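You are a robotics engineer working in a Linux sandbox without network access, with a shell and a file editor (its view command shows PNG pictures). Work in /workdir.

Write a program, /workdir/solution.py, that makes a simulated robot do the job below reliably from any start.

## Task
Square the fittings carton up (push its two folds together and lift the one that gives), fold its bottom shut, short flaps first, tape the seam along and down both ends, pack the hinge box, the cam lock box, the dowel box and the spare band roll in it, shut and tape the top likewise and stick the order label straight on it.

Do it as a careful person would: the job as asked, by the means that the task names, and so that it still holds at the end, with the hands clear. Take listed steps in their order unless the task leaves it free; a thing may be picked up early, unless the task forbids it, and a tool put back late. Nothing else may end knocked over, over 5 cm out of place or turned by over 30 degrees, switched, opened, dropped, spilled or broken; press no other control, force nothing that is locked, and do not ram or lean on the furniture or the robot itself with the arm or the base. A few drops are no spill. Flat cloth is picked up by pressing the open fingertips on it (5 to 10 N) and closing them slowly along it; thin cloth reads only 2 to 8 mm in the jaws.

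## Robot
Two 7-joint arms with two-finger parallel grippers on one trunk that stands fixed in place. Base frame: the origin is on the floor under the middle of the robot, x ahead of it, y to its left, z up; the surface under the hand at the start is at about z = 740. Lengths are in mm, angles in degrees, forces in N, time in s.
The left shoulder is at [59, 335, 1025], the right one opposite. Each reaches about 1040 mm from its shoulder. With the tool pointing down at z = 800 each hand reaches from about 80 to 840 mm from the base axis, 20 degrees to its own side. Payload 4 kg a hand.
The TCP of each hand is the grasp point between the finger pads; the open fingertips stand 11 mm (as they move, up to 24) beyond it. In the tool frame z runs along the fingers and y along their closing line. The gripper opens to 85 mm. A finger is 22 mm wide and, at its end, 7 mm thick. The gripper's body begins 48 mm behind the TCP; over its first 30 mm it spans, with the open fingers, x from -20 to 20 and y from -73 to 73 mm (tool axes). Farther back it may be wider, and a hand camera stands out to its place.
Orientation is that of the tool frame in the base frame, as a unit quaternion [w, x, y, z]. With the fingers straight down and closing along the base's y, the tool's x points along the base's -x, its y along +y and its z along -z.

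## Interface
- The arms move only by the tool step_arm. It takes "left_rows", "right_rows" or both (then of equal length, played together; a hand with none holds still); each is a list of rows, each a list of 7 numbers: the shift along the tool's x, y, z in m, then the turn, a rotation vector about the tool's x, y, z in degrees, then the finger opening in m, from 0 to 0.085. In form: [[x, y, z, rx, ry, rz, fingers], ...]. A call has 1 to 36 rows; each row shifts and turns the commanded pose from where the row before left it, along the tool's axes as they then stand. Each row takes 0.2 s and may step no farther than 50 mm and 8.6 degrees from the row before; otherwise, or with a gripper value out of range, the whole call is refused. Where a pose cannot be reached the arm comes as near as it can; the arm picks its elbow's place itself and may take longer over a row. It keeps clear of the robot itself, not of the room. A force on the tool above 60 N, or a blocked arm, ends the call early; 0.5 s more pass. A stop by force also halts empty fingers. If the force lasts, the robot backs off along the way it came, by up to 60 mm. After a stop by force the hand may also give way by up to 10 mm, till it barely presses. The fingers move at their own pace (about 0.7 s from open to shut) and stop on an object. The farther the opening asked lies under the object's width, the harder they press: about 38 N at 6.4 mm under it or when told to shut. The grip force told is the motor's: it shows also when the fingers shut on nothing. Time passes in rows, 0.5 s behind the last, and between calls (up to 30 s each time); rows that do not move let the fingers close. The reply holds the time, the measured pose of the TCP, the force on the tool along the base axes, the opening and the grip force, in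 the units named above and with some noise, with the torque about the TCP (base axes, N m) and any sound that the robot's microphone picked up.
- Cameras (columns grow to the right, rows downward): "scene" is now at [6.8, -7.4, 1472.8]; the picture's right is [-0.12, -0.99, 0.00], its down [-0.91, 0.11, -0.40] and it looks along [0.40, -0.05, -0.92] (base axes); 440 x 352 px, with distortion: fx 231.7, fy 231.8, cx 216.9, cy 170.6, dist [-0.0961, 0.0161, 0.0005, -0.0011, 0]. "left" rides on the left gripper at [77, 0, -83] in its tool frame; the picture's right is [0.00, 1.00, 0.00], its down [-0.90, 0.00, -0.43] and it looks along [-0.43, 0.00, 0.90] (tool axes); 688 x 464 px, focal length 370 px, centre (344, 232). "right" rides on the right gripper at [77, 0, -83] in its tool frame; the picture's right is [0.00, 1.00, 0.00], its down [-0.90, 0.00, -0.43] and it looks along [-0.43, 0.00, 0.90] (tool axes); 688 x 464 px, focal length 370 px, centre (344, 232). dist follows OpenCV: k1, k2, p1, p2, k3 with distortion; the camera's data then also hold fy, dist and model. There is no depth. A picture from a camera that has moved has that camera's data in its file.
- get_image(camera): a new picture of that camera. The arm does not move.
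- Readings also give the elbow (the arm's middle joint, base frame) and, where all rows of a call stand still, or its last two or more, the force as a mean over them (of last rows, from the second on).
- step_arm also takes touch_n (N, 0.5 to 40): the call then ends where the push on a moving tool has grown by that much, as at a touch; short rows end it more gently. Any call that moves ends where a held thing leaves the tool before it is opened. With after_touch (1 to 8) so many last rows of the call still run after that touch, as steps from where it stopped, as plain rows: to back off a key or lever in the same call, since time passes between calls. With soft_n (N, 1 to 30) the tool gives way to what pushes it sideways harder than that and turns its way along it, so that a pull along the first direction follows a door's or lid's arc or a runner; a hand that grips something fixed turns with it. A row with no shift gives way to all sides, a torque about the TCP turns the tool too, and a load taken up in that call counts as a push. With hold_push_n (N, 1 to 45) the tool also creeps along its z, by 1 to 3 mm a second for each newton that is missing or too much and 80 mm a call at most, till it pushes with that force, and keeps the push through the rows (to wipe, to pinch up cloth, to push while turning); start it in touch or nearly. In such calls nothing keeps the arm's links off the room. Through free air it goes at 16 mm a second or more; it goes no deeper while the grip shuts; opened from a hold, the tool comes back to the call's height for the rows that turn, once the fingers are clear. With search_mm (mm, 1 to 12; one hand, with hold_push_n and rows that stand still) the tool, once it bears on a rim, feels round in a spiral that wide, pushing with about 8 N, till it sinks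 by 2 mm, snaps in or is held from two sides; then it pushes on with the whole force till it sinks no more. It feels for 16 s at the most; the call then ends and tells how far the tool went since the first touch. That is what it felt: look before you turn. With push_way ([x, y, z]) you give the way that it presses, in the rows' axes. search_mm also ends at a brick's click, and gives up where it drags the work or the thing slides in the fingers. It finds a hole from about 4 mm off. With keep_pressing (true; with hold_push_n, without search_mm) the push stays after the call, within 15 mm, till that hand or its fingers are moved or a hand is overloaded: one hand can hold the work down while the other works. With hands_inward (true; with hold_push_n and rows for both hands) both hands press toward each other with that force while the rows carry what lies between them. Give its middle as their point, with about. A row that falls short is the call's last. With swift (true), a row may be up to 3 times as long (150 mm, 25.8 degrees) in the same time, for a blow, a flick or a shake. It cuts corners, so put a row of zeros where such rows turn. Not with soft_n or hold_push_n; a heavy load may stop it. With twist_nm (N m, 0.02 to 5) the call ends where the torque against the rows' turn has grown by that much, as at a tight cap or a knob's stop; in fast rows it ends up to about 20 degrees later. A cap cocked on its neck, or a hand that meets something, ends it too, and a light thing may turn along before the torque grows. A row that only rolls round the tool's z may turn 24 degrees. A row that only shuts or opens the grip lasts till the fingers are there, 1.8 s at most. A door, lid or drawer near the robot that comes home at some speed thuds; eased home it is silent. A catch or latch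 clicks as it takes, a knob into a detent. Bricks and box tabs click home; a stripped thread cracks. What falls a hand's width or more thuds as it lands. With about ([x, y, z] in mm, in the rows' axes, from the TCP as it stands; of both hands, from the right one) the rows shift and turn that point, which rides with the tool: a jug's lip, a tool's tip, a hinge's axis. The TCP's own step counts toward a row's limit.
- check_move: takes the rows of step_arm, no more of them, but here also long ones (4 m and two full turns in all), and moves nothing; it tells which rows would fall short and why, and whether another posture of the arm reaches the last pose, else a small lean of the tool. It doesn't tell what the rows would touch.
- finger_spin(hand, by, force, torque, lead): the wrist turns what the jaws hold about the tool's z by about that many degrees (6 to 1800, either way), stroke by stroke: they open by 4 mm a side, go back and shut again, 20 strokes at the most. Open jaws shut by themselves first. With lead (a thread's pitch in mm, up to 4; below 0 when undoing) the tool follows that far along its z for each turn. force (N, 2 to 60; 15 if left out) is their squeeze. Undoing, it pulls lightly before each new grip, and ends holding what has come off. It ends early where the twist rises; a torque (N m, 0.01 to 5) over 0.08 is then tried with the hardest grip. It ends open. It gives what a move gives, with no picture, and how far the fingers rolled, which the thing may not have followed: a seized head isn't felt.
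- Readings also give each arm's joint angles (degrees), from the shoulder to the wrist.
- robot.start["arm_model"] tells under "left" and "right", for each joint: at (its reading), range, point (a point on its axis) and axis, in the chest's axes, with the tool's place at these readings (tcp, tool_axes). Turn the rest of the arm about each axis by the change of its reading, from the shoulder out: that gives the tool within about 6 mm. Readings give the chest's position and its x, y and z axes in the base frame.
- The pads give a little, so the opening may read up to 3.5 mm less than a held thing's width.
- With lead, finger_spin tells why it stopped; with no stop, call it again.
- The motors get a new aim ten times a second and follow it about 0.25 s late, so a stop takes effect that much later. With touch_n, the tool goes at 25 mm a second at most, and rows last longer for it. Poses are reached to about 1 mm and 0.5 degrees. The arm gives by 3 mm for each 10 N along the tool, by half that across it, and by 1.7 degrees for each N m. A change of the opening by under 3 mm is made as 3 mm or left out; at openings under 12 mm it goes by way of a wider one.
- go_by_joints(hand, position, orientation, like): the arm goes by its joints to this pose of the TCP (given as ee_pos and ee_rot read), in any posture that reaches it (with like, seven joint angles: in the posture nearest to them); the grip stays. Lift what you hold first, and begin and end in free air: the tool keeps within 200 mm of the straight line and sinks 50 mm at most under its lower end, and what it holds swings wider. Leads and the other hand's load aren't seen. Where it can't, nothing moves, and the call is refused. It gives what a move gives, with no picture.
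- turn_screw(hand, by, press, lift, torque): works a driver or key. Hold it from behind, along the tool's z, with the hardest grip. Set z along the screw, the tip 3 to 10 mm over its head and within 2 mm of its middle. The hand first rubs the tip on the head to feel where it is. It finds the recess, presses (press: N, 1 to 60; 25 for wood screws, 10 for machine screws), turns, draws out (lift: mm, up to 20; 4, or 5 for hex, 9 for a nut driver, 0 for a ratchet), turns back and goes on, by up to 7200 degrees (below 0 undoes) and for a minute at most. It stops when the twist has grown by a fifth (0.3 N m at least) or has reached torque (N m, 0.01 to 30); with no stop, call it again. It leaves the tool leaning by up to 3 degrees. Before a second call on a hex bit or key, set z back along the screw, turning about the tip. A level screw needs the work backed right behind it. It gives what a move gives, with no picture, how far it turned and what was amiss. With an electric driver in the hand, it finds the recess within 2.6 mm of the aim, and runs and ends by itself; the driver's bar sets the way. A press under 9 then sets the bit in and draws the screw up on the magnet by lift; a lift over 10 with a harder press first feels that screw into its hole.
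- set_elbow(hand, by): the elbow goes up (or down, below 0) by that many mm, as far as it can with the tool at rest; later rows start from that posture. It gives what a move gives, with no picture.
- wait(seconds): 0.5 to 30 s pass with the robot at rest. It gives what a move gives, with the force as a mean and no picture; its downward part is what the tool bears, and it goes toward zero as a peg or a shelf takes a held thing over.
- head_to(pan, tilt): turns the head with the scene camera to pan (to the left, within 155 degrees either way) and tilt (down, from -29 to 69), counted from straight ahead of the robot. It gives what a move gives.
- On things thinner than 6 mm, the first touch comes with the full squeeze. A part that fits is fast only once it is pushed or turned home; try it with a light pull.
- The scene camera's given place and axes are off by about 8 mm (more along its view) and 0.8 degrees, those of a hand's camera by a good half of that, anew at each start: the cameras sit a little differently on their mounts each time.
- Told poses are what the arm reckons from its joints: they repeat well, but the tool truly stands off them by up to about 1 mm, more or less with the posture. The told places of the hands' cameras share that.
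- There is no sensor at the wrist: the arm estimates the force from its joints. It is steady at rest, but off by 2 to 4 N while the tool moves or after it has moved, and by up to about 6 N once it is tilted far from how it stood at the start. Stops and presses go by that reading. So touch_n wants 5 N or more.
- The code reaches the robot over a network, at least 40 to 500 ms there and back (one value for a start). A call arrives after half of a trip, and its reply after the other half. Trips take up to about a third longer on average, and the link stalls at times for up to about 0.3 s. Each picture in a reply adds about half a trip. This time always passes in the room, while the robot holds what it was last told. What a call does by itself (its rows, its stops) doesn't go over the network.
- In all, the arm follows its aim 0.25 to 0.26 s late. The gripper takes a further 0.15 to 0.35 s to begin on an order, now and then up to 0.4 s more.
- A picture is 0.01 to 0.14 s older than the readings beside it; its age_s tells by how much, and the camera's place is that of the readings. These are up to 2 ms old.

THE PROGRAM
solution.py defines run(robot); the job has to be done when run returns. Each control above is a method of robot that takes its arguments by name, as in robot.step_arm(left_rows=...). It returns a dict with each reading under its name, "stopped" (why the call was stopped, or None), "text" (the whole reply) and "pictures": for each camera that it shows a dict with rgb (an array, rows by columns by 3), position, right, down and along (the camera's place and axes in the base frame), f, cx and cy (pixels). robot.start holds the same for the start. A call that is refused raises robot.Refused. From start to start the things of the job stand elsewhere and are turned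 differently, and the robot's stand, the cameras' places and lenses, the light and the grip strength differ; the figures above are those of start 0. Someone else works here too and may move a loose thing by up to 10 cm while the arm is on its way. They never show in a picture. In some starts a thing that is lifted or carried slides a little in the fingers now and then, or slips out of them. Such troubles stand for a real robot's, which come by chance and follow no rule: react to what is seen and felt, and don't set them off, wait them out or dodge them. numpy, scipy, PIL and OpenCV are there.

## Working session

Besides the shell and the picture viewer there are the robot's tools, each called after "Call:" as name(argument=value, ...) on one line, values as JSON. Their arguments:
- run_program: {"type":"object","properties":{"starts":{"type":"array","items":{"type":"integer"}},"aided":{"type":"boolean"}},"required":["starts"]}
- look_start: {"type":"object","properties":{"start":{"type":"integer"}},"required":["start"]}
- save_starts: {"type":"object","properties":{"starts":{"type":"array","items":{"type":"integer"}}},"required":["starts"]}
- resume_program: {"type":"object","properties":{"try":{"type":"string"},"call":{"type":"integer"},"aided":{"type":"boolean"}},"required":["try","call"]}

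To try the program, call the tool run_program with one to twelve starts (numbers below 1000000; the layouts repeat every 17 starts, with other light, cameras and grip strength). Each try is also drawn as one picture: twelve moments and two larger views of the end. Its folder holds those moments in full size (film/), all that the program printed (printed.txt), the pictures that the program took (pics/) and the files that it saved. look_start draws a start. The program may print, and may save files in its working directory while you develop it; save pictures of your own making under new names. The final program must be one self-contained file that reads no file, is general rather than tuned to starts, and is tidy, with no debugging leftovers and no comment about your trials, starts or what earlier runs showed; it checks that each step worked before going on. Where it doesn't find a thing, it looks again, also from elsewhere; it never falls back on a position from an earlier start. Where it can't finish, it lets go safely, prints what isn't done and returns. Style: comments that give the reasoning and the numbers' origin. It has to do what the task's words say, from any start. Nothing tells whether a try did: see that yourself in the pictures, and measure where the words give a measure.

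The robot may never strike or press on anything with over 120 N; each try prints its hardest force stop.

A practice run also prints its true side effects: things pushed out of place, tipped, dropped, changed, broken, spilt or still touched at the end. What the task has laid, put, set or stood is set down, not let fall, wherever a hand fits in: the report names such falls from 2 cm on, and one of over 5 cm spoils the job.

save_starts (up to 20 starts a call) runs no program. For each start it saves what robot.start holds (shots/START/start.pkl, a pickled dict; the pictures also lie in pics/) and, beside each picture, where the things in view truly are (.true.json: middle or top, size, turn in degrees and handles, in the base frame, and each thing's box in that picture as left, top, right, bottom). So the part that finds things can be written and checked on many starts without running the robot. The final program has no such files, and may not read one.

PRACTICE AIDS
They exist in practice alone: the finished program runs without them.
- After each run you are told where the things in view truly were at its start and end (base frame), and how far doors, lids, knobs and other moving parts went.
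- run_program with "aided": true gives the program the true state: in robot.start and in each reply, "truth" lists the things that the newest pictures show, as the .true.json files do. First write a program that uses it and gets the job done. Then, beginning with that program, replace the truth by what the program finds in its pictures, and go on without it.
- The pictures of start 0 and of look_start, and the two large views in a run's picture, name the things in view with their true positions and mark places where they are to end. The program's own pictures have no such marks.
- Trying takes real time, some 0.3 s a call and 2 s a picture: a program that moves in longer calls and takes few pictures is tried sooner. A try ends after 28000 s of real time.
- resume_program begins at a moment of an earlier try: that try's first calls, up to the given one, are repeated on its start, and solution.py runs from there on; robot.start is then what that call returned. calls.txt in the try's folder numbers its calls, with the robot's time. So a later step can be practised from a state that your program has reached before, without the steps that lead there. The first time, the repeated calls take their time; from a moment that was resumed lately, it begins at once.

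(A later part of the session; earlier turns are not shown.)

```bash
cd /workdir && cat src/eyes.py
```

```text
# ---------------------------------------------------------------- seeing

def block(u, w, z):
    """The corners of a box, from its three spans."""
    return np.array([(a, b, c) for a in u for b in w for c in z], float)


def prism(outline, z):
    return np.array([(u, w, c) for c in z for u, w in outline], float)


def drum(u, w, radius, z):
    return prism([(u + radius * cos(a), w + radius * sin(a)) for a in range(0, 360, 15)], z)


def dots(solid):
    """Points 12 mm apart on the lines between a solid's corners; of a round one, along its rims."""
    return np.vstack([np.linspace(a, b, 2 + int(norm(a - b) / 12))
                      for i, a in enumerate(solid) for b in (solid[:i] if len(solid) <= 8 else [solid[i - 1]])])


# With the table balanced to grey, a colour is told by a = (R - G) / sum and b = (G - B) / sum, which shade
# leaves alone. Each has a test on a, b and the brightness over the table's, and a mix of R, G and B that falls
# off at its edge.
COLOURS = {
    'brown': (lambda a, b, v: (a > .03) & (b > .045) & (a < 1.7 * b), (1, 0, -1)),
    'orange': (lambda a, b, v: (a + b > .22) & (a > .1), (1, 0, -1)),
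    'red': (lambda a, b, v: (a > .2) & (b < .3 * a), (1, -1, 0)),
    'blue': (lambda a, b, v: (a + b < -.13) & (b < -.05), (-1, 0, 1)),
    'green': (lambda a, b, v: (a < -.06) & (b > .01), (-1, 1, 0)),
    'yellow': (lambda a, b, v: (b > .12) & (a < .5 * b) & (a > -.02), (0, 1, -1)),
    'white': (lambda a, b, v: (v > 1.16) & (a + b < .04), (1, 0, 0)),
}


class Model:
    """A thing's looks in one stance: convex solids of one colour about a middle at some height. They may hang on
    further values with a likely spread; a fit starts from these, or from others. It looks the same again after
    turning by period. Extras are parts of other colours, which are in the way all the same."""

    def __init__(self, colour, solids, height=TABLE, period=180, values=(), spread=(), others=(), extras=()):
        self.colour, self.height, self.period, self.extras = colour, height, period, extras
        self.values, self.spread, self.starts = vec(*values), vec(*spread), [values, *others]
        self.solids = solids if callable(solids) else lambda: solids

    def at(self, place, values=None):
        return [place.put(s) for s in self.solids(*(self.values if values is None else values))]

    def hides(self, view, place, values):
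        """The pixels in which it hides its own coloured parts."""
        return 0


class View:
    """A picture and its camera; error is how that camera is shifted (mm) and turned (degrees) on its mount."""

    def __init__(self, name, picture, error):
        self.name, self.error = name, error
        self.rgb = np.asarray(picture['rgb'], np.float32)
        self.position = vec(*picture['position'])
        self.axes = np.array([picture[k] for k in ('right', 'down', 'along')], float)
        self.focal = vec(picture['f'], picture.get('fy', picture['f']))
        self.centre, self.lens = vec(picture['cx'], picture['cy']), picture.get('dist')
        self.hidden = np.zeros(self.rgb.shape[:2], np.uint8)
        self.masks = {}

    def local(self, points):
        return ((points - self.position) @ self.axes.T - self.error[:3]) @ matrix(np.radians(self.error[3:]))

    def project(self, points):
        local = self.local(points)
        p = np.clip(local[..., :2] / np.maximum(local[..., 2:], 5), -20, 20)
        if self.lens is not None:
            k1, k2, p1, p2, k3 = self.lens
            r = np.minimum((p * p).sum(-1, keepdims=True), 2.5)
            p = p * (1 + r * (k1 + r * (k2 + r * k3)) + 2 * p @ [[p2], [p1]]) + r * (p2, p1)
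        return self.centre + self.focal * p

    def read(self, image, pixels, outside=0):
        """The image's values at these pixels."""
        flat = pixels.reshape(-1, 2).astype(np.float32)
        flat = np.pad(flat, ((0, 256 - len(flat) % 256), (0, 0))).reshape(-1, 256, 2)
        values = cv2.remap(image, flat, None, cv2.INTER_LINEAR, borderValue=(outside,) * 3)
        return values.reshape(-1, *image.shape[2:])[:pixels.size // 2].reshape(pixels.shape[:-1] + image.shape[2:])

    def draw(self, solids, grow=0):
        mask = np.zeros_like(self.hidden)
        for solid in solids:
            if self.local(solid)[:, 2].min() > 5:
                cv2.fillConvexPoly(mask, cv2.convexHull(np.int32(self.project(solid) * 8)), 1, shift=3)
        return cv2.dilate(mask, np.ones((2 * grow + 1,) * 2, np.uint8))

    def mask(self, colour):
        if colour not in self.masks:
            r, g, b = np.moveaxis(cv2.GaussianBlur(self.rgb, (0, 0), .7), 2, 0)
            total = r + g + b + .05
            self.masks[colour] = np.float32(COLOURS[colour][0]((r - g) / total, (g - b) / total, total / 3))
        return self.masks[colour]

    def edges(self, solids, colour, reach, hidden):
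        """Looks for the solids' outline, up to reach mm off where they would show.

        Returns for each find its two corners and share between them, the pixel and the normal;
        and how many places were looked at."""
        ends, shares, normals, first = [], [], [], 0
        for solid in solids:
            pixels = self.project(solid)
            hull = cv2.convexHull(np.float32(pixels), returnPoints=False)[:, 0]
            for i, j in zip(hull, np.roll(hull, -1)):
                side = pixels[j] - pixels[i]
                n = min(int(norm(side) / 5 + .6), 150)
                ends += [(first + i, first + j)] * n
                shares += [(k + .5) / n for k in range(n)]
                normals += [vec(side[1], -side[0]) / max(norm(side), 1)] * n
            first += len(solid)
        ends, shares, normals = np.reshape(ends, (-1, 2)).astype(int), vec(*shares)[:, None], np.reshape(normals, (-1, 2))
        corners = np.vstack(solids)
        points = corners[ends[:, 0]] * (1 - shares) + corners[ends[:, 1]] * shares
        pixels = self.project(points)
        depth = np.maximum(self.local(points)[:, 2], 40)
        span = np.maximum(reach * self.focal[0] / depth, 1.5)[:, None]
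        # Slits of under 9 mm, as between the flaps, are no outline.
        own, beyond = self.draw(solids), pixels + 9 * self.focal[0] / depth[:, None] * normals
        keep = (self.read(own, pixels + 2 * normals) | self.read(own, beyond) | self.read(hidden, pixels, 1)) == 0
        ends, shares, normals, pixels, span = (a[keep] for a in (ends, shares, normals, pixels, span))
        steps = np.arange(-1 * math.ceil(span.max(initial=2)) - 3, span.max(initial=2) + 3.1, .5)
        lines = pixels[:, None] + steps[:, None] * normals[:, None]
        level = self.read(self.rgb @ np.float32(COLOURS[colour][1]), lines)
        inside, covered = self.read(self.mask(colour), lines), self.read(hidden, lines, 1)
        # Four samples are two pixels: about the cameras' blur.
        fall = sum(np.roll(level, k, 1) - np.roll(level, -k, 1) for k in (1, 2, 3, 4)) / 4
        likely = np.maximum(np.roll(inside, 3, 1), np.roll(inside, 6, 1)) > .4
        likely &= (np.roll(covered, -4, 1) == 0) & (abs(steps) <= span) & (fall > .06)
        likely &= (fall >= np.roll(fall, 1, 1)) & (fall >= np.roll(fall, -1, 1))
        best = np.argmax(likely * fall * (1 - .4 * abs(steps) / span), 1)
        rows = np.flatnonzero(likely[np.arange(len(best)), best])
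        before, peak, after = (fall[rows, best[rows] + k] for k in (-1, 0, 1))
        off = steps[best[rows]] + .25 * (after - before) / (2 * peak - before - after + 1e-6)
        return (ends[rows], shares[rows], pixels[rows] + off[:, None] * normals[rows], normals[rows]), len(best)


def search(model, views, hidden, spots):
    """The few places among spots that have the model's colour within its outline and not around it."""
    solids = model.solids(*model.values)
    chance = np.random.default_rng(0)
    inner = np.array([chance.dirichlet([.3] * 4) @ s[chance.choice(len(s), 4, False)] for s in (solids * 48)[:48]])
    hull = cv2.convexHull(np.float32(np.vstack(solids)[:, :2]))[:, 0]
    rim = np.linspace(hull, np.roll(hull, 1, 0), 9)[:8].swapaxes(0, 1).reshape(-1, 2)
    rim = rim[np.linspace(0, len(rim), 33)[:32].astype(int)]
    outer = np.c_[rim + 18 * (rim - hull.mean(0)) / np.linalg.norm(rim - hull.mean(0), axis=1, keepdims=True),
                  np.full(32, inner[:, 2].mean())]
    points, weights = np.vstack([inner, outer]), np.r_[np.ones(48), -np.ones(32)]
    kernel = np.ones((7, 7), np.uint8)
    maps = [(cv2.morphologyEx(v.mask(model.colour), cv2.MORPH_CLOSE, kernel) * 2 - 1) * (1 - h) for v, h in zip(views, hidden)]
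    spots = np.c_[spots, np.full(len(spots), model.height)]
    spots = spots[sum(v.read(cv2.dilate(m, kernel, iterations=3), v.project(spots)) > 0 for v, m in zip(views, maps)) > 0]
    found = []
    for yaw in -np.arange(0, model.period, 10 if len(spots) else 360):
        placed = spots[:, None] + points @ turned(Z, yaw).T
        scores = sum(v.read(m, v.project(placed)) @ weights for v, m in zip(views, maps))
        found += [(scores[k], Place(*spots[k], yaw)) for k in np.argsort(-scores)[:6]]
    places = []
    for _, place in sorted(found, key=lambda f: -f[0]):
        if all(norm(place.middle - p.middle) > 25 or abs(wrap(place.yaw - p.yaw, model.period)) > 25 for p in places):
            places.append(place)
    return places[:4]


def fit(model, place, views, hidden, errors=(), reaches=(14, 8, 4, 3), loose=(100, 100, 40)):
    """Draws the model onto its edges in the views; errors are those of cameras, to be found along with it.

    Returns the place, the model's values, and which share of the outline was found, of how many looks."""
    fits = []
    for first in model.starts:
        if not fits or fits[0][2] < SURE + .1:
            fits.append(fit_from(first, model, place, views, hidden, errors, reaches, loose))
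    return max(fits, key=lambda found: found[2])


def fit_from(first, model, place, views, hidden, errors, reaches, loose):
    n = 3 + len(model.values)
    x = np.concatenate([place.middle[:2], [place.yaw], model.values, *errors])
    # The cameras are told to be some 5 mm and 0.5 degrees off.
    prior = np.concatenate([x[:n], np.zeros(6 * len(errors))])
    x[3:n] = first
    spread = np.concatenate([loose, model.spread, *[[5, 5, 5, .5, .5, .5]] * len(errors)])

    def stance(x):
        return Place(x[0], x[1], place.middle[2], x[2]), x[3:n]

    def solids(x):
        for k, error in enumerate(errors):
            error[:] = x[n + 6 * k:][:6]
        return model.at(*stance(x))

    def misses(x, finds):
        corners = np.vstack(solids(x))
        return np.concatenate([((v.project(corners[ends[:, 0]] * (1 - share) + corners[ends[:, 1]] * share) - pixel)
                                * normal).sum(1) for v, ((ends, share, pixel, normal), _) in zip(views, finds)])

    for reach in reaches:
        finds = [v.edges(solids(x), model.colour, reach, h | model.hides(v, *stance(x))) for v, h in zip(views, hidden)]
        for scale in (reach / 3, reach / 5):
            weight = 1 / np.sqrt(1 + (misses(x, finds) / scale) ** 2) / 2
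            x = least_squares(lambda x: np.r_[misses(x, finds) * weight, (x - prior) / spread], x,
                              x_scale=spread, method='lm', max_nfev=3 * len(x) + 3).x
    looks = sum(count for _, count in finds)
    # An edge fits within a pixel and a half or, from close by, within a millimetre.
    middle = np.vstack(solids(x)).mean(0)
    slack = [max(1.5, v.focal[0] / max(norm(v.position - middle), 60)) for v in views]
    share = (abs(misses(x, finds)) < np.repeat(slack, [len(found[0]) for found, _ in finds])).sum() / max(looks, 1)
    return *stance(x), share, looks


def hand_parts(opening):
    """The hand as boxes in the tool's axes, a little oversize: body, camera, wrist, fingers and knuckles."""
    half = opening / 2
    parts = [block((-54, 40), (-60, 60), (-135, -50)), block((40, 97), (-47, 47), (-167, -84)),
             block((-44, 44), (-44, 44), (-350, -135))]
    for s in (-1, 1):
        parts += [block((-13, 13), (s * half, s * (half + 11)), (-28, tip_length(opening) + 1)),
                  block((-15, 15), (s * (half + 2), s * (42 + .75 * half)), (-52, -26))]
    return np.array(parts)


def hand_gap(pose, points):
    """How far the hand at this pose stays off the points."""
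    parts, local = hand_parts(pose[2]), ((points - pose[0]) @ pose[1])[:, None]
    out = np.maximum(parts.min(1) - local, local - parts.max(1))
    return float((np.linalg.norm(np.maximum(out, 0), axis=2) + np.minimum(out.max(2), 0)).min(initial=100))


def robot_solids(body):
    """Rough shapes of both arms, for what they hide."""
    solids = []
    for h in HANDS:
        p, R = body.pose(h)
        solids += [p + part @ R.T for part in hand_parts(body.opening(h))]
        joints = [*body.arm[h].forward(body.joints(h))[2][[1, 3, 5]], p - 130 * R[:, 2]]
        ball = block((-42, 42), (-42, 42), (-42, 42))
        solids += [a + f * (b - a) + ball for a, b in zip(joints, joints[1:]) for f in np.linspace(0, 1, 9)]
    return solids


# ---------------------------------------------------------------- the things

# Measured on the carton: 220 x 150 x 96 inside, of 3 mm board, with flaps of 75.
HALF_LENGTH, HALF_WIDTH, HALF_HEIGHT = 113.0, 78.0, 49.5      # outside, shut
SHORT_HINGE, LONG_HINGE = 44.5, 48.0      # from the middle of the walls
FLAP = 75.0
FOLD = 186.5        # from the middle of the flat carton
ON_SIDE, ON_FLAPS, ON_BOTTOM = TABLE + 78.5, TABLE + 124, TABLE + 49.5    # height of the walls' middle
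FLOOR = TABLE + 6.5     # inside, on the short bottom flaps

CARTON, GUN, LABEL = 'carton', 'tape gun', 'order label'
GOODS = {'hinge box': ('blue', (110, 55, 35)), 'cam lock box': ('green', (80, 50, 30)),
         'dowel box': ('yellow', (70, 45, 32)), 'spare band roll': ('brown', (55, 55, 22))}


def sheet(u, w, z):
    """A rectangle whose two ends along u lie at the two heights."""
    return np.array([(a, b, c) for a, c in zip(u, z) for b in w], float)


def wheel(radius, width):
    return drum(0, radius, radius, (-width / 2, width / 2))[:, [0, 2, 1]]


def good_models(colour, size):
    """As it lies, tipped onto its side, and on top of something else."""
    length, width, height = size
    if length == width:
        flat, tipped, period = drum(0, 0, length / 2, (0, height)), wheel(length / 2, height), 10
    else:
        flat, tipped = (block((-length / 2, length / 2), (-w / 2, w / 2), (0, h)) for w, h in ((width, height), (height, width)))
        period = 180
    return [Model(colour, [flat], period=period), Model(colour, [tipped]),
            Model(colour, lambda lift: [flat + lift * Z], period=period, values=(25,), spread=(5,))]


def carton_model(height, short=0, long=0, other_end_open=True):
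    """The squared carton. Its values are how far the corners are off square, and the angles of the short and
    long flaps on top; on its side, that is the end toward the robot."""
    def solids(shear, *angles):
        parts = [block((-HALF_LENGTH, HALF_LENGTH), (-HALF_WIDTH, HALF_WIDTH), (-LONG_HINGE, LONG_HINGE))]
< truncated lines 288-291 >
...ge * Z, end * cos(angle) * Z - sin(angle) * out
                parts.append(np.array([root + r * way + s * (across - 5) * aside for r in (0, FLAP + 1) for s in (-1, 1)]))
        axes = np.array([X, sin(shear) * X + cos(shear) * Y, Z])
        if height == ON_SIDE:
            axes = axes @ np.array([X, Z, -Y])
        return [part @ axes for part in parts]

    spread = [1 if a == 90 else 8 if a else 3 for a in (short, short, long, long)]
    period = 360 if height == ON_SIDE and not other_end_open else 180
    angles = short, short, long, long
    # Only tape keeps it square; lying on its side it may sag.
    sagging = [(shear, *angles) for shear in (-12, 12) if height == ON_SIDE and other_end_open]
    return Model('brown', solids, height, period, (0, *angles), (7 if sagging else 3 if other_end_open else .5, *spread), sagging)


# The upper layer of the flat carton: the back wall, and the left wall that rises to it.
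FLAT = Model('brown', [sheet((-35, FOLD), (-48, 48), (12.5, 12.5)), sheet((-32, FOLD - 4), (-124.5, 124.5), (12.5, 12.5)),
                       sheet((-FOLD, -35), (-44, 44), (7, 12)), sheet((4 - FOLD, -38), (-122, 122), (7, 12))])
# The flaps are open, then the short ones creased, then the long ones, then all taped; creases spring back by 40 %.
FLAP_ANGLES = ((0, 0), (78, 0), (75, 53), (90, 90))
# The carton's forms in the order of the job.
FORMS = [FLAT, carton_model(ON_SIDE), *[carton_model(ON_FLAPS, *angles) for angles in FLAP_ANGLES],
         carton_model(ON_SIDE, other_end_open=False), *[carton_model(ON_BOTTOM, *angles, False) for angles in FLAP_ANGLES]]

# The gun lies on its side plate, with u toward its nose and its origin under the place where it is gripped.
ROLL, HANDLE = drum(74.5, 27, 54, (7, 55)), block((-114.5, 15), (-10.5, 10.5), (16, 43))
FREE_TAPE, NOSE = prism(((124, 48), (156, -35)), (7, 55)), drum(178, -30, 16, (0, 58))
PLATE = prism(((-3, -17), (-3, 40), (110, 41), (192, -33), (183, -44)), (2,))
GUN_MODEL = Model('orange', [ROLL, HANDLE], period=360, extras=[FREE_TAPE, NOSE])
HANDLE_AXIS = 29.5


class FallenGun(Model):
    """The gun as it may lie or lean after a fall: by the height of its handle, its pitch, and its roll about the handle."""

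    def __init__(self, *stance):
        super().__init__(GUN_MODEL.colour, lambda *values: self.turn([ROLL, HANDLE, FREE_TAPE], *values), period=360,
                         values=stance, spread=(12, 12, 18), extras=self.turn([NOSE, PLATE], *stance))

    @classmethod
    def on_table(cls, pitch, roll):
        return cls(-np.vstack(cls.turn([ROLL, HANDLE, NOSE], 0, pitch, roll))[:, 2].min(), pitch, roll)

    @staticmethod
    def turn(parts, height, pitch, roll):
        return [(part - HANDLE_AXIS * Z) @ (turned(Y, pitch) @ turned(X, roll)).T + height * Z for part in parts]

    def hides(self, view, place, values):
        plate, (foot, top) = (place.put(part) for part in self.turn([PLATE, prism([(75, 0)], (2, 3))], *values))
        return view.draw([plate], 2) if (view.position - foot) @ (top - foot) < 0 else 0


# The label juts out toward -u from the liner on its dispenser, which helps to find it.
LABEL_MODEL = Model('white', [sheet((-45, 45), (-30, 30), (0, 0))], TABLE + 75)
LINER_MODEL = Model('white', [sheet((-45, 45), (-30, 30), (0, 0)), sheet((4, 95), (-50, 50), (0, 0))], TABLE + 75, 360,
                    extras=[block((6, 98), (-53, 53), (-75, 0))])

SCENE = 'scene'
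USED_DEPTH = 540    # of the table; what lies farther back is out of reach
SEEN, SURE = .5, .72    # shares of a thing's outline


def eye_pose(eye, target, side):
    """The pose that has the hand's camera at eye, looking at target from that side of the hand."""
    along = unit(target - eye)
    up = unit(side - along * (side @ along))
    R = frame(.9 * along + .43 * up, .9 * up - .43 * along)
    return eye - R @ vec(77, 0, -83), R, 85


class Eyes:
    """Knows where and in which stance the things were last seen."""

    def __init__(self, body):
        self.body = body
        self.error = {camera: np.zeros(6) for camera in (SCENE, *HANDS)}
        # Until the table is seen: the part of it that lies under the hands.
        self.front, self.right, self.left, self.leaflet = 430, -400, 400, [(720, -400), (720, 400)]
        self.tint, self.level = {}, np.zeros(3)
        self.stances = {CARTON: [FLAT], GUN: [GUN_MODEL], LABEL: [LINER_MODEL], **{n: good_models(*GOODS[n]) for n in GOODS}}
        self.model = {name: models[0] for name, models in self.stances.items()}
        self.place, self.values, self.confirmed = {}, {}, {}

    def note(self, name, place, model=None, values=None):
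        self.model[name] = model or self.model[name]
        if name == CARTON:
            self.stances[name] = [self.model[name]]
        self.place[name], self.values[name] = place.but(z=self.model[name].height), values

    def solids(self, name):
        place = self.place[name]
        return self.model[name].at(place, self.values[name]) + [place.put(s) for s in self.model[name].extras]

    def points(self, *names):
        """Points on the edges and faces of those of these things that stand on the table."""
        return np.vstack([vec(0, 0, -1e4), *[dots(s) for name in names if name in self.place for s in self.solids(name)]])

    def others(self, *names):
        return self.points(*[name for name in self.place if name not in names])

    def to_leaflet(self, points):
        x, y = points[..., 0], points[..., 1]
        (x0, y0), (x1, y1) = self.leaflet
        beside = np.maximum(0, np.maximum(y0 - y, y - y1))
        ahead = np.interp(y, (y0, y1), (x0, x1)) - x
        return np.where(beside > 0, np.hypot(beside, np.maximum(ahead, 0)), ahead)

    def room(self, points):
        """How far these points lie from the table's edges and in front of the leaflet, whichever is less."""
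        x, y = points[..., 0], points[..., 1]
        return np.min([x - self.front, self.front + USED_DEPTH - x, y - self.right, self.left - y, self.to_leaflet(points)], 0)

    def leaflet_solid(self):
        """It leans back from its foot."""
        return np.array([(x + back, y, TABLE + up) for x, y in self.leaflet for back, up in ((0, 0), (95, 265), (130, 0))])

    def spots(self, step, margin):
        """A grid over the table, up to margin from its edges."""
        grid = np.mgrid[self.front + margin:self.front + USED_DEPTH:step, self.right:self.left:step].reshape(2, -1).T
        return grid[self.room(grid) >= margin]

    def view(self, camera, picture=None):
        """A picture in which the table is a grey of 1 and the robot is masked."""
        view = View(camera, picture or self.body.call('get_image', camera=camera)['pictures'][camera], self.error[camera])
        view.hidden = view.draw(robot_solids(self.body), 3 if camera == SCENE else 10)
        spots = self.spots(15, 20)
        pixels = view.project(np.c_[spots, np.full(len(spots), TABLE)])
        colours = view.read(view.rgb, pixels)[view.read(view.hidden, pixels, 1) == 0] + 1
        tints = colours / colours.mean(1, keepdims=True)
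        known = self.tint.get(camera)
        # The light is warm, so the bare table is at most a tenth redder than it is blue.
        grey = abs(tints - (vec(1.06, 1, .94) if known is None else known)).max(1) < (.11 if known is None else .05)
        grey &= colours.mean(1) > 50
        if grey.sum() > 30:
            self.tint.setdefault(camera, np.median(tints[grey], 0))
        level = np.median(colours[grey].mean(1)) if grey.sum() > 30 else 130
        view.rgb = view.rgb / np.float32(level * self.tint.get(camera, 1))
        return view

    def find_table(self, view):
        """The table's edges and the foot of the leaflet, where its grey ends in a picture from the head."""
        xs, ys = np.arange(150, 1200, 4), np.arange(-900, 900, 4)
        pixels = view.project(np.stack([*np.meshgrid(xs, ys, indexing='ij'), np.full((len(xs), len(ys)), TABLE)], -1))
        rgb, shown = view.read(view.rgb, pixels), view.read(view.hidden, pixels, 1) == 0

        def largest(mask):
            mask = cv2.morphologyEx(np.uint8(mask & shown), cv2.MORPH_OPEN, np.ones((3, 3), np.uint8))
            count, labels, sizes, _ = cv2.connectedComponentsWithStats(mask, connectivity=4)
            expect(count > 1 and sizes[1:, 4].max() > 1500, 'the table is not in sight')
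            return labels == 1 + np.argmax(sizes[1:, 4])

        grey = (np.ptp(rgb, axis=2) < .1) & (abs(rgb.mean(2) - 1.05) < .25)
        card = (view.read(view.mask('brown'), pixels) > .5) & (rgb.mean(2) > .65)
        table = grey & largest(cv2.dilate(np.uint8(card), np.ones((5, 5), np.uint8)) | grey)
        rows, columns = np.flatnonzero(table.sum(1) > 100), np.flatnonzero(table.sum(0) > 25)
        self.front, self.right, self.left = xs[rows[0]], ys[columns[0]], ys[columns[-1]]
        middle = abs(ys - (self.left + self.right) / 2) < 330
        white = largest((rgb.mean(2) > 1.3) & middle & (xs > self.front + 250)[:, None])
        # The leaflet's foot is the near side of what is white; it is 420 wide.
        first = np.argmax(white, 0)
        foot = np.flatnonzero(white.any(0) & (first < np.percentile(first[white.any(0)], 30) + 25))
        slope = np.median((first[foot[20:]] - first[foot[:-20]]) / (foot[20:] - foot[:-20]))
        x, y = np.median(xs[first[foot]] - slope * ys[foot]), np.median(ys[foot])
        self.leaflet = [(x + slope * end, end) for end in (y - 215, y + 215)]
        self.body.arm[RIGHT].wall = self.right - 145    # the room's wall runs that far from the table

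    def covers(self, name, view):
        """What hides the thing in this view, or could be taken for it."""
        solids = [self.leaflet_solid()] if name != CARTON else []
        for other, place in self.place.items():
            alike = {self.model[name].colour, self.model[other].colour} <= {'brown', 'orange'}
            nearer = other == CARTON and name in self.place and (
                norm((place.middle - view.position)[:2]) < norm((self.place[name].middle - view.position)[:2]))
            if other != name and (alike or nearer):
                solids += self.solids(other)
        return view.hidden | view.draw(solids, 1 if view.name == SCENE else 3)

    def match(self, name, model, views, hidden, place):
        """Fits a model from place on: the share of its outline that shows, its place and its values."""
        reaches = (28, 14, 8, 4, 3) if name == CARTON else (14, 8, 4, 3)
        place, values, share, looks = fit(model, place.but(z=model.height), views, hidden, reaches=reaches)
        if model is LINER_MODEL:
            place, _, share, looks = fit(LABEL_MODEL, place, views, hidden, reaches=(4, 3))
            share *= share      # the bare liner has half of that outline too
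        if (abs(values - model.values) > 3 * model.spread + 2).any():
            share /= 2
        return share * min(1, looks / (12 if [v.name for v in views] == [SCENE] else 30)), place, model, values

    def see(self, name, views):
        """Notes where the thing is, if the views show it: where it was or, failing that, anywhere in any stance."""
        hidden, last = [self.covers(name, v) for v in views], self.place.get(name)
        fits = [self.match(name, self.model[name], views, hidden, last)] if last else []
        if not fits or fits[0][0] < SURE or name == CARTON and len(self.stances[name]) > 1:
            spots = self.spots(12 if name == CARTON else 7, -10)
            for model in self.stances[name]:
                places = search(model, views, hidden, spots) + ([last] if last and model is not self.model[name] else [])
                fits += [self.match(name, model, views, hidden, place) for place in places]
        share, place, model, values = max(fits, default=(0, None, None, None),
                                          key=lambda f: f[0] + .1 * bool(last and f[1].near(last, 15, 10)))
        if share > SEEN:
            if last and model.period == 180 and abs(wrap(place.yaw - last.yaw)) > 90:
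                place, values = place.facing(last.yaw), None
            self.note(name, place, model, values)
            self.confirmed[name] = model
        return share > SEEN

    def reddest(self, views):
        """Roughly where the gun is, as nothing else on the table is red. None if it does not show."""
        spots = self.spots(8, -40)
        points = np.c_[spots, np.full(len(spots), TABLE + 35)]
        red = sum(v.read(cv2.blur(v.mask('red') * (1 - self.covers(GUN, v)), (9, 9)), v.project(points)) for v in views)
        return points[red.argmax()] if red.max() > .6 else None

    def see_fallen_gun(self, views, near):
        hidden, spots = [self.covers(GUN, v) for v in views], near[:2] + np.mgrid[-130:131:13, -130:131:13].reshape(2, -1).T
        models = [FallenGun.on_table(pitch, roll) for pitch in (-20, 0, 20) for roll in range(0, 360, 45)]
        fits = [self.match(GUN, model, views, hidden, place) for model in models for place in search(model, views, hidden, spots)[:2]]
        share, place, _, values = max(fits, default=(0, None, None, None), key=lambda f: f[0])
        if share > SEEN:
            self.note(GUN, place, FallenGun(*values))
        return share > SEEN

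    def look(self, name, *cameras):
        return self.see(name, [self.view(camera) for camera in cameras])

    def unmoved(self, name, *cameras):
        """Whether the thing shows where it was noted; the note stays as it is."""
        noted = self.place[name], self.model[name], self.values[name]
        there = self.look(name, *cameras) and self.place[name].near(noted[0], 8, 5 + 180 * (noted[1].period < 180))
        self.note(name, *noted)
        return there

    def slide(self, hand, colour, solids, spread, camera):
        """How a thing has slid between the pads, where solids tell in the tool's axes how it should lie:
        along x and z, and turned about y. None if it does not show."""
        p, R = self.body.pose(hand)

        def slid(dx, dz, turn):
            return [p + (s @ turned(Y, turn).T + (dx, 0, dz)) @ R.T for s in solids]

        view, model = self.view(camera), Model(colour, slid, 0, 360, (0, 0, 0), spread, [(0, 0, 12), (0, 0, -12)])
        _, values, share, looks = fit(model, Place(0, 0, 0, 0), [view], [view.hidden], (), (14, 8, 4, 3, 2), (1e-3,) * 3)
        return values if share > SEEN and looks > 20 else None

    def calibrate(self, views):
        """Finds how the cameras sit on their mounts: that must make the flat carton fit all views at once."""
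        hidden = [v.hidden for v in views]
        place, _, share, _ = fit(FLAT, self.place[CARTON], views, hidden, list(self.error.values()), (35, 25, 14, 8, 4, 3, 3))
        if share > SURE:
            self.note(CARTON, place)
        else:
            for error in self.error.values():
                error[:] = 0
        return share > SURE
```

```bash
cd /workdir && sed -n 1,480p src/skills.py
```

```text
# ---------------------------------------------------------------- looking about

def park(body, eyes, *hands):
    """Up and out to the hand's own side, with the camera to the front."""
    middle = (eyes.left + eyes.right) / 4
    body.fly(**{h: (vec(500, middle + SIDE[h] * 360, 1080), frame(leaning(X, 20), X)) for h in hands})


def views_from(body, eyes, **poses):
    body.fly(**{h: body.arm[h].within_reach(pose) for h, pose in poses.items()})
    return [eyes.view(h) for h in poses]


def vantages(body, eyes):
    """Views down on the table, from one pair of places after another."""
    for ahead, aside in ((230, 370), (200, 170), (370, 280), (90, 280)):
        eye = {h: vec(eyes.front + ahead, (eyes.left + eyes.right) / 2 + SIDE[h] * aside, TABLE + 450)
               for h in HANDS if h not in body.carrying}
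        yield views_from(body, eyes, **{h: eye_pose(e, e - Z - SIDE[h] * .15 * Y, X) for h, e in eye.items()}) + [eyes.view(SCENE)]


def find(body, eyes, *names):
    """Looks for these things all over the table. Returns those that are not found."""
    for views in vantages(body, eyes):
        names = [name for name in names if not eyes.see(name, views)]
        if not names:
            break
    return [name for name in names if not (name in eyes.place and look_over(body, eyes, name))]


def look_over(body, eyes, name):
    """A look from straight above with the nearer hand, which tells a thing's turn best."""
    point = eyes.place[name].middle
    hand = LEFT if point[1] > 60 else RIGHT
    return eyes.see(name, views_from(body, eyes, **{hand: eye_pose(point + 380 * Z, point, X)}))


def approach(body, eyes, name, hover, *cameras, close=None):
    """Someone may move a thing while the arm is on its way. So this flies to the poses that hover gives for its place
    and looks; if there is close, it goes on to those poses and looks again. Returns the place."""
    doubted = False
    for _ in range(4):
        before = eyes.place[name]
        body.fly(**hover(before))
        expect(eyes.look(name, *cameras), f'the {name} is not as expected')
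        place, back = eyes.place[name], dict(body.aim)
        if place.near(before, 20, 10):
            if not close:
                return place
            poses = close(place)
            body.move(mm=25, **poses)
            if doubted or eyes.unmoved(name, *cameras):
                return place
            doubted = True
            body.move(**{h: back[h] for h in poses})
    raise Trouble(f'the {name} does not stay in its place')


def survey(body, eyes):
    """Finds the table and the flat carton, and with the carton the errors of the cameras."""
    body.call('head_to', pan=0, tilt=52)
    body.shift(left=50 * Z, right=50 * Z)
    park(body, eyes, *HANDS)
    scene = eyes.view(SCENE)
    eyes.find_table(scene)
    expect(eyes.see(CARTON, [scene]) or not find(body, eyes, CARTON), 'the carton is not in sight')
    middle = eyes.place[CARTON].middle
    # Two views a hand, rolled a quarter turn apart, tell a camera's shift from its turn.
    views = views_from(body, eyes, **{h: eye_pose(middle + (-30, 130 * s, 440), middle + (-30, 100 * s, 0), X)
                                      for h, s in SIDE.items()})
    views += views_from(body, eyes, **{h: eye_pose(middle + (-100, 260 * s, 380), middle + (0, 60 * s, 0), s * Y)
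                                       for h, s in SIDE.items()})
    expect(eyes.calibrate([scene, *views]), 'the views of the carton do not agree')
    eyes.find_table(scene)


# ---------------------------------------------------------------- squaring the carton up

ALONG = -30     # where the fingers meet the folds: toward the robot, but wholly on the walls
SLIDE = 70      # the carton slides this far to the right as it rises, away from the goods


def drag_poses(flat, gap):
    """Shut fingertips on top of the flat carton; its left side lies a little lower."""
    return {h: by_tip(flat.at(-115 * s, ALONG + 10, gap + 11 - 1.5 * s), frame(leaning(flat.w, 15), flat.w))
            for h, s in SIDE.items()}


def drag(body, eyes, goal):
    """Shifts the flat carton, and turns it once it is clear of its neighbours."""
    def hover(flat):
        return {h: [body.arm[h].within_reach(drag_poses(flat, 200)[h]), drag_poses(flat, 0)[h]] for h in HANDS}

    flat = approach(body, eyes, CARTON, hover, *HANDS, SCENE, close=lambda flat: drag_poses(flat, 55))
    body.feel(**drag_poses(flat, 12))
    body.move(mm=5, rest=2, **drag_poses(flat, -7))
    way = [drag_poses(goal.but(yaw=yaw), -7) for yaw in np.linspace(flat.yaw, goal.yaw, 5)]
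    body.move(mm=10, deg=4, **{h: [poses[h] for poses in way] for h in HANDS})
    body.move(mm=20, **drag_poses(goal, 40))
    body.shift(left=100 * Z, right=100 * Z)
    eyes.note(CARTON, goal)


def fold_poses(flat):
    """Shut fingertips at the two folds. Flat finger faces would lock both layers in dead centre,
    so they lean, and a corner meets the lower layer on the left and the upper one on the right."""
    return (by_tip(flat.at(-203, ALONG, 2), frame(leaning(flat.u, 10), flat.w)),
            by_tip(flat.at(202, ALONG, 8), frame(leaning(-flat.u, 10), flat.w)))


def squared(flat):
    """Where the carton lies once it is square: its lower wall has not moved but for the slide."""
    return Place(*flat.at(SLIDE - 76)[:2], ON_SIDE, flat.yaw)


def square_up(body, eyes):
    """Squeezes the folds and lifts the right one on its arc."""
    def hover(flat):
        left, right = fold_poses(flat)
        return {LEFT: [body.arm[LEFT].within_reach(shifted(left, 200 * Z)), left],
                RIGHT: [body.arm[RIGHT].within_reach(shifted(right, 200 * Z)), right, shifted(right, 140 * Z - 150 * flat.u)]}

    def close(flat):
        expect(min(hand_gap(pose, eyes.others(CARTON)) for pose in fold_poses(flat)) > -2, 'there is no room at the folds')
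        return {h: shifted(pose, 65 * Z) for h, pose in zip(HANDS, fold_poses(flat))}

    flat = approach(body, eyes, CARTON, hover, *HANDS, SCENE, close=close)
    u, (left, right) = flat.u, fold_poses(flat)
    body.feel(left=shifted(left, 4 * Z), right=shifted(right, 4 * Z))
    body.move(left=left, right=right)
    body.shift(left=28 * u, right=-28 * u, mm=3, rest=2)
    tips = {h: body.pose(h)[0] + body.aim[h][1][:, 2] * tip_length(0) for h in HANDS}
    expect(abs((tips[RIGHT] - tips[LEFT]) @ u - 381) < 9, 'the fingers did not meet the folds')
    hub = tips[RIGHT] - 150 * (cos(2) * u + sin(2) * Z)

    def poses(angle):
        press = np.interp(angle, [10, 30, 50, 80], [16, 4, 2, 1])       # the squeeze fades as the fold gives
        short = np.interp(angle, [45, 80], [0, 5])                      # the finger rolls onto the corner
        lean = np.interp(angle, [20, 85], [10, 33])                     # clear of the rising left wall
        slide = np.interp(angle, [30, 85], [0, SLIDE]) * u
        roll = 7 * ((cos(10) - cos(lean)) * u + (sin(lean) - sin(10)) * Z)
        diagonal = unit((220 + 150 * cos(angle)) * u + 150 * sin(angle) * Z)
        arc = (150 - short) * (cos(angle) * u + sin(angle) * Z)
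        tip = hub + slide + arc - press * diagonal
        tilt = next((t for t in range(0, 31) if body.arm[RIGHT].room(by_tip(tip, turned(u, t) @ right[1])) > 25), 30)
        return (by_tip(tips[LEFT] + slide + press * u + roll, frame(leaning(u, lean), flat.w)),
                by_tip(tip + 10 * sin(tilt) * Z, turned(u, tilt) @ right[1]))

    way = [poses(a) for a in (10, 20, 30, 45, 60, 75, 85)]
    body.move(left=[p[0] for p in way], right=[p[1] for p in way], mm=8)
    body.shift(left=-25 * u + 30 * Z)
    body.shift(left=-50 * u + 170 * Z)
    crease_corners(body, squared(flat))


def crease_corners(body, box):
    """The corners spring back by 43 degrees, so they are creased that far past square. A finger on top does it:
    a push from the side would only slide the carton. The right hand keeps it up until that finger is there."""
    def on_top(angle, gap):
        top = box.at(-45 + 150 * cos(angle), ALONG / 2, HALF_WIDTH + 150 * (sin(angle) - 1) + 2 + gap)
        return by_tip(top, frame(leaning(box.u, 15), box.w))

    body.move(left=on_top(90, 40), rest=0)
    body.move(left=on_top(90, -4), mm=6, rest=2)
    expect(body.lag(LEFT)[2] > 1.5, 'the carton has not risen')
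    body.shift(right=15 * Z + 6 * box.u, mm=5, rest=0)
    body.shift(right=60 * Z + 90 * box.u)
    body.move(left=[on_top(angle, -5) for angle in range(95, 136, 5)] + [on_top(135, -8)], mm=8)
    body.wait(CREASE_TIME - 2)
    body.move(left=[on_top(angle, 0) for angle in (135, 127, 118, 109, 100, 92)] + [on_top(92, 15)], mm=8)
    body.shift(left=70 * Z - 90 * box.u)


# ---------------------------------------------------------------- carrying the carton

SPREAD = 60     # of the fingertips that hold the carton: both stay on its 96 mm wall


def wall_pose(hand, place, half, tilt, inner):
    """Fingertips on the wall that lies half from the middle, along u for the right hand and against it for the left.

    The hand leans out to clear wall and flaps, more so with its camera on the inner side, and is swung about u by tilt."""
    out, (lean, side) = -SIDE[hand] * place.u, (48, -1) if inner else (33, 1)
    down = turned(place.u, tilt) @ -Z
    R = frame(cos(lean) * down - sin(lean) * out, side * out)
    return by_tip(place.middle + half * out + 10 * side * R[:, 0], R, SPREAD)


class Carry:
    """A way for the carton between both hands, by its ends or its long walls.

    A flip lifts it and turns its near side up; otherwise it slides on the table."""

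    def __init__(self, body, start, end, by_ends, flip):
        self.arm, self.half = body.arm, HALF_LENGTH if by_ends else HALF_WIDTH
        change = wrap(end.yaw - start.yaw, 180)
        self.start = start = start.but(yaw=start.yaw + (0 if by_ends else 90)).facing(-90)     # u to the right hand
        self.end = end = end.but(yaw=start.yaw + change)
        turn = 90 if flip else 0
        way = [(start.toward(end, f), turn * f) for f in np.linspace(0, 1, 5)]
        if flip:    # the farthest corner is 146 from the middle
            way = [(start, 0)] + [(p.but(z=TABLE + 165), t) for p, t in way] + [(end.but(z=end.middle[2] - 1), turn)]
        higher = 18 if end.middle[2] < ON_SIDE else 0       # on its bottom it is so low that the hands would meet things
        self.way = [(Place(*p.middle + turned(p.u, turn - t) @ Z * higher, p.yaw), t) for p, t in way]
        # On its side the carton stays square only between fingertips that lie one over the other.
        tilts = range(30, 76, 5) if flip else (-35, 35, 45) if start.middle[2] == ON_SIDE else range(-30, 31, 10)
        self.inner, self.tilt, self.margin = {}, {}, 60
        for h, arm in body.arm.items():
            # The wrist's roll ends where the camera points at the shoulder.
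            self.inner[h] = any(unit((arm.shoulder - p.middle)[:2]) @ p.u[:2] * -SIDE[h] > cos(30) for p, _ in way)
            rooms = {tilt: arm.room(*[wall_pose(h, p, self.half, tilt - t, self.inner[h]) for p, t in self.way[:2] + self.way[-2:]])
                     for tilt in tilts}
            self.tilt[h] = max(rooms, key=lambda tilt: min(rooms[tilt], 60) - abs(tilt - turn * .6) / 3)
            self.margin = min(self.margin, rooms[self.tilt[h]])

    def poses(self, gap, part=slice(None)):
        return {h: [wall_pose(h, p, self.half + gap, self.tilt[h] - t, self.inner[h]) for p, t in self.way[part]] for h in HANDS}

    def off(self, place, height, wish):
        """Poses well out from the walls and their flaps, tilted as near to each hand's wish as the arm reaches."""
        poses = {}
        for h, arm in self.arm.items():
            options = [wall_pose(h, place.but(z=height), self.half + 48, wish[h] + change, self.inner[h])
                       for change in sorted(range(-60, 61, 10), key=abs)]
            poses[h] = arm.within_reach(max(options, key=lambda pose: min(arm.room(pose), 10)))
        return poses

    def above(self, place):
        return self.off(place, max(place.middle[2] + 175, TABLE + 245), dict.fromkeys(HANDS, 15))

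    def beside(self, index):
        place, turn = self.way[index]
        return self.off(place, place.middle[2] + 70, {h: self.tilt[h] - turn for h in HANDS})


def carry(body, eyes, end, by_ends=True, flip=False):
    """Squeezes the carton between both hands and brings it to end."""
    def hover(place):
        plan = Carry(body, place, end, by_ends, flip)
        return {h: [pose, plan.beside(0)[h]] + plan.poses(0)[h] for h, pose in plan.above(plan.start).items()}

    def squeeze(place):
        """Each hand aims 7 mm into the wall, which takes some 10 N."""
        return (body.lag(RIGHT) - body.lag(LEFT)) @ place.u

    plan = Carry(body, approach(body, eyes, CARTON, hover, *HANDS, SCENE), end, by_ends, flip)
    first, last = slice(1), slice(-1, None)
    body.feel(**{h: [pose] + plan.poses(22, first)[h] for h, pose in plan.beside(0).items()})
    # From this near only the head sees it whole.
    expect(not (eyes.look(CARTON, SCENE) and not eyes.place[CARTON].near(plan.start.but(yaw=eyes.place[CARTON].yaw), 22, 1)),
           'the carton has been moved')
    # The push spreads the fingers. They open as it comes, or the robot takes it for a grip and stops when that fades.
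    body.move(mm=5, rest=0, **{h: (*poses[0][:2], SPREAD - 4) for h, poses in plan.poses(-5, first).items()})
    body.move(mm=5, rest=3, **plan.poses(-7, first))
    expect(7 < squeeze(plan.start) < 22, 'the carton is not between the hands')
    body.move(mm=15, deg=5, rest=2, **plan.poses(-7, slice(1, None)))
    held = squeeze(plan.end)
    body.move(mm=8, **plan.poses(22, last))
    body.move(**{h: [plan.beside(-1)[h], pose] for h, pose in plan.above(plan.end).items()})
    expect(held > 5, 'the carton slipped out of the hands')


def swing(body, eyes, goal):
    """Slides and yaws the standing carton: by its ends while they point more to the sides, else by its long walls."""
    while not eyes.place[CARTON].near(goal, 25, 7):
        start = eyes.place[CARTON].facing(0)
        end = goal.but(z=start.middle[2]).facing(start.yaw)
        for change in (-133, -47, 47, 133):
            if min(start.yaw, end.yaw) + 8 < change < max(start.yaw, end.yaw) - 8:
                end = start.toward(end, (change - start.yaw) / (end.yaw - start.yaw))
        carry(body, eyes, end, abs(wrap((start.yaw + end.yaw) / 2, 180)) > 47)
        eyes.note(CARTON, end)


# ---------------------------------------------------------------- folding the flaps

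CREASE_TIME = 10        # a crease held this long springs back by 40 %; longer gains nothing


def flap_pose(hinge, inward, angle, R, radius, gap=0):
    """Fingertips on the outer face of a flap that is folded inward by angle."""
    along, face = cos(angle) * Z + sin(angle) * inward, sin(angle) * Z - cos(angle) * inward
    corner = 10.5 * abs(R[:, 0] @ face) + 6.5 * abs(R[:, 1] @ face)
    return by_tip(hinge + radius * along + (2.5 + corner + gap) * face, R)


def fold_short_flaps(body, eyes):
    """Folds both at once, as one alone would push the carton away. Creased to 130 degrees,
    just short of the goods, they come to rest near 78."""
    def pose(box, hand, angle, gap=0):
        inward = SIDE[hand] * box.facing(-90).u
        hinge = box.at(z=SHORT_HINGE) - (HALF_LENGTH - 1.5) * inward
        return flap_pose(hinge, inward, angle, frame(leaning(inward, 15), -inward), 55, gap)

    def hover(box):
        return {h: [body.arm[h].within_reach(shifted(pose(box, h, 0, 35), 100 * Z)), pose(box, h, 130)] for h in HANDS}

    box = approach(body, eyes, CARTON, hover, *HANDS, SCENE).facing(-90)
    body.feel(**{h: pose(box, h, 0, 18) for h in HANDS})
    body.move(mm=8, **{h: [pose(box, h, a) for a in range(0, 91, 15)] for h in HANDS})
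    stopped = body.move(mm=5, touch=20, **{h: [pose(box, h, a) for a in (105, 118, 130)] for h in HANDS})
    body.wait(CREASE_TIME)
    body.move(mm=8, **{h: [pose(box, h, a) for a in (115, 100, 85, 62)[2 * stopped:]] for h in HANDS})
    body.shift(**{h: 90 * Z - SIDE[h] * 70 * box.u for h in HANDS})


def fold_long_flaps(body, eyes):
    """A long flap jams on the short ones unless these lie flat, so the left hand holds them down
    for the right flap, which then holds them for the left one."""
    def hinge(box, hand):
        return box.at(-70, SIDE[hand] * (HALF_WIDTH - 1.5), LONG_HINGE)

    def on_edge(box, angle, gap=0):
        """Pressing on the flap's edge pins the light carton, where a push on its face would slide it."""
        w, press = box.w, np.interp(angle, [10, 35], [4.5, 1.5]) - gap
        point = (FLAP - press) * (cos(angle) * Z + sin(angle) * w) + 1.5 * (sin(angle) * Z - cos(angle) * w)
        return by_tip(hinge(box, RIGHT) + point, frame(leaning(w, np.interp(angle, [15, 45], [20, 40])), -w))

    def on_face(box, hand, angle, lean, radius, gap=0):
        inward = -SIDE[hand] * box.w
        return flap_pose(hinge(box, hand), inward, angle, frame(leaning(inward, lean), -box.w), radius, gap)

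    def holding(box, height=0):
        return by_tip(box.at(0, 30, LONG_HINGE - 6 + height), frame(leaning(-box.w, 10), -box.w), 85)

    def hover(box):
        box = box.facing(0)
        return {RIGHT: [shifted(on_edge(box, 0, 70), -80 * box.w), on_edge(box, 0), on_edge(box, 60)],
                LEFT: [body.arm[LEFT].within_reach(shifted(holding(box, 135), 40 * box.w)), holding(box)]}

    box = approach(body, eyes, CARTON, hover, *HANDS, SCENE).facing(0)
    body.move(left=holding(box, 100))
    body.feel(left=holding(box, 35))
    body.move(left=holding(box), mm=8)
    body.move(right=on_edge(box, 0, 20))
    body.move(right=[on_edge(box, a) for a in (0, 5, 10, 15, 20, 27, 35, 45)]
              + [on_face(box, RIGHT, a, 50, r) for a, r in ((60, 60), (75, 52), (90, 45), (101, 45))], mm=5, rest=2)
    expect(norm(body.lag(RIGHT)) < 13, 'the right long flap jams')
    body.move(left=holding(box, 105))
    body.move(left=[shifted(on_face(box, LEFT, 0, 30, 50, 25), 60 * Z), on_face(box, LEFT, 0, 30, 50, 15)])
    body.move(left=[on_face(box, LEFT, a, 30, 50) for a in (0, 15, 30, 45, 60, 75, 90, 99)], mm=8, rest=2)
    expect(norm(body.lag(LEFT)) < 13, 'the left long flap jams')
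    body.wait(CREASE_TIME)
    body.shift(mm=10, **{h: 70 * Z + SIDE[h] * 40 * box.w for h in HANDS})
    body.shift(**{h: 50 * Z + SIDE[h] * 70 * box.w for h in HANDS})


# ---------------------------------------------------------------- taping

ROLLER = vec(180, 32, 8)    # in the tool's axes, with the gun gripped just behind its roll
DOWN = -47      # of the roller under the top: half way down the ends
FAR_LEAN = 6    # of the gun on the far end; the push then points at the grip
LEAN = 80       # on the near end; the blade cuts at 39


def gun_pose(box, u, height, lean):
    """The pose that has the roller u along the seam and height over the top, with the gun nose down
    and its handle leaning toward the near end."""
    R = frame(box.w, leaning(box.u, lean))
    return box.at(u, 0, HALF_HEIGHT + height) - R @ ROLLER, R


# The roller's way in short: (u, height, lean).
TAPE_WAY = ((160, 40, 0), (145, DOWN, 0), (118, 8, 0), (40, 8, 0), (-40, 8, 25), (-105, 8, 55), (-117, -9, LEAN),
            (-117, DOWN, LEAN), (-145, DOWN, 30), (-150, 60, 20))


def beside_pose(box):
    """The left fingertips on the left flap, leaning away from the gun's path."""
    return by_tip(box.at(0, 53, HALF_HEIGHT - 2), frame(leaning(-box.w, 45), -box.w), 60)


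class Grasp:
    """How a hand holds the gun: that many quarter turns round the handle from the roll's side,
    pitched toward the nose, and set back from the roll."""

    def __init__(self, quarter=0, pitch=0, back=0):
        self.quarter, self.pitch = quarter, pitch
        self.axes = turned(X, 90 * quarter) @ turned(Y, pitch) @ frame(-Z, X)
        self.point = -back * X - 7.5 * self.axes[:, 2]      # the fingertips then just pass the handle

    def pose(self, gun, height=HANDLE_AXIS, pitch=0, roll=0):
        """The hand's pose for the gun at this place and in this stance."""
        R = turned(Z, gun.yaw) @ turned(Y, pitch) @ turned(X, roll)
        return gun.at(z=height) + R @ self.point, R @ self.axes

    def laying(self, gun, height=0):
        """Held by the side, it is let go 40 degrees short of flat, where the hand is still clear of the table."""
        return shifted(self.pose(gun, *FallenGun.on_table(0, (0, -40, 0, 40)[self.quarter]).values), height * Z)


USUAL = Grasp()


def hold_shut(body, eyes):
    """The left fingertips, one on each long flap, hold the near end down."""
    def pose(box, height=0):
        box = box.facing(0)
        return by_tip(box.at(-75, 0, HALF_HEIGHT - 9 + height), frame(leaning(box.u, 12), -box.u), 56)

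    def hover(box):
        eye = box.at(z=330) - 260 * box.facing(0).w
        return {LEFT: [body.arm[LEFT].within_reach(pose(box, 130)), pose(box)],
                RIGHT: body.arm[RIGHT].within_reach(eye_pose(eye, box.middle, -box.facing(0).w))}

    box = approach(body, eyes, CARTON, hover, *HANDS, SCENE)
    body.move(left=pose(box, 70))
    body.move(left=pose(box), mm=8, rest=2)
    expect(4 < body.lag(LEFT)[2] < 14, 'the long flaps do not lie shut')
    return box.facing(0)


def take_gun(body, eyes):
    def hover(gun):
        return {RIGHT: [body.arm[RIGHT].within_reach((*USUAL.laying(gun, 240), 50)), USUAL.laying(gun)]}

    gun = approach(body, eyes, GUN, hover, RIGHT, close=lambda gun: {RIGHT: USUAL.laying(gun, 70)})
    body.feel(right=USUAL.laying(gun))
    body.grip(RIGHT, 0)
    expect(19 < body.opening(RIGHT) < 25, 'the handle of the tape gun is not in the fingers')
    eyes.level = np.zeros(3)
    eyes.level = gun_slide(eyes, eyes.level)    # it has not slid yet, so this much is the camera's error
    lift_gun(body, eyes, RIGHT, USUAL)


def lift_gun(body, eyes, hand, grasp):
    body.hold(hand, GUN)
    body.grasp, pose = grasp, body.aim[hand]
    del eyes.place[GUN]
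    body.move(mm=10, rest=0, **{hand: shifted(pose, 30 * Z)})
    body.move(mm=30, rest=0, **{hand: [shifted(pose, 80 * Z), body.arm[hand].within_reach(shifted(pose, 300 * Z))]})


def gun_slide(eyes, otherwise):
    """How the gun lies in the right hand now, by its roll: its weight turns it a little between the pads."""
    slide = eyes.slide(RIGHT, GUN_MODEL.colour, [(ROLL - HANDLE_AXIS * Z - USUAL.point) @ USUAL.axes], (6, .1, 8), RIGHT)
    return otherwise if slide is None else slide - eyes.level


def lay_gun(body, eyes, hand, spot):
    arm, grasp = body.arm[hand], body.grasp
    body.fly(**{hand: [arm.within_reach(grasp.laying(spot, 300)), grasp.laying(spot)]})
    body.move(**{hand: grasp.laying(spot, 110)})
    slide = gun_slide(eyes, np.zeros(3)) if grasp is USUAL else np.zeros(3)
    body.move(rest=0, **{hand: despite(slide, grasp.laying(spot, 40))})
    body.move(mm=5, rest=2, **{hand: despite(slide, grasp.laying(spot))})
    del body.carrying[hand]
    eyes.note(GUN, spot, GUN_MODEL)
    body.grip(hand, 50)
    off = shifted(grasp.laying(spot), -60 * body.aim[hand][1][:, 2])
    body.move(**{hand: [off, arm.within_reach(shifted(off, 180 * Z))]})


def tape_seam(body, eyes, box):
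    """Up the far end, along the seam and down the near end, where a tilt brings the blade down.

    The tape takes from about 5 N on, and 1 N m pries a weak grip open: the gun leans so that the lever stays short.
    For the same reason the roller is lifted round the corners. Returns whether it all sounded right."""
    def way(*points):
        poses = [despite(slide, gun_pose(box, *point)) for point in points]
        return [shifted(pose, -pose[1] @ bent) for pose in poses]

    def roll(normal, wanted, *points):
        """Rolls through the points, and takes what the hand then is held off too little or too much, in mm,
        for the gun having given in the jaws. Returns that."""
        body.move(right=way(*points), mm=4, deg=2.5, rest=2)
        miss = np.clip(wanted - (body.lag(RIGHT) - free) @ normal, -3, 3)
        bent[:] += miss * normal @ body.aim[RIGHT][1]
        return miss

    def tape_end(side, u, lean, heights):
        """Presses on an end and rolls over it, again and harder until the tape is heard to unwind, once in 20 mm."""
        normal, (first, *others) = side * box.u, [(side * u, height, lean) for height in heights]
        for harder in range(3):
            body.heard = ''
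            for _ in range(4):
                if roll(normal, 4 + harder, first) < 1:
                    break
```

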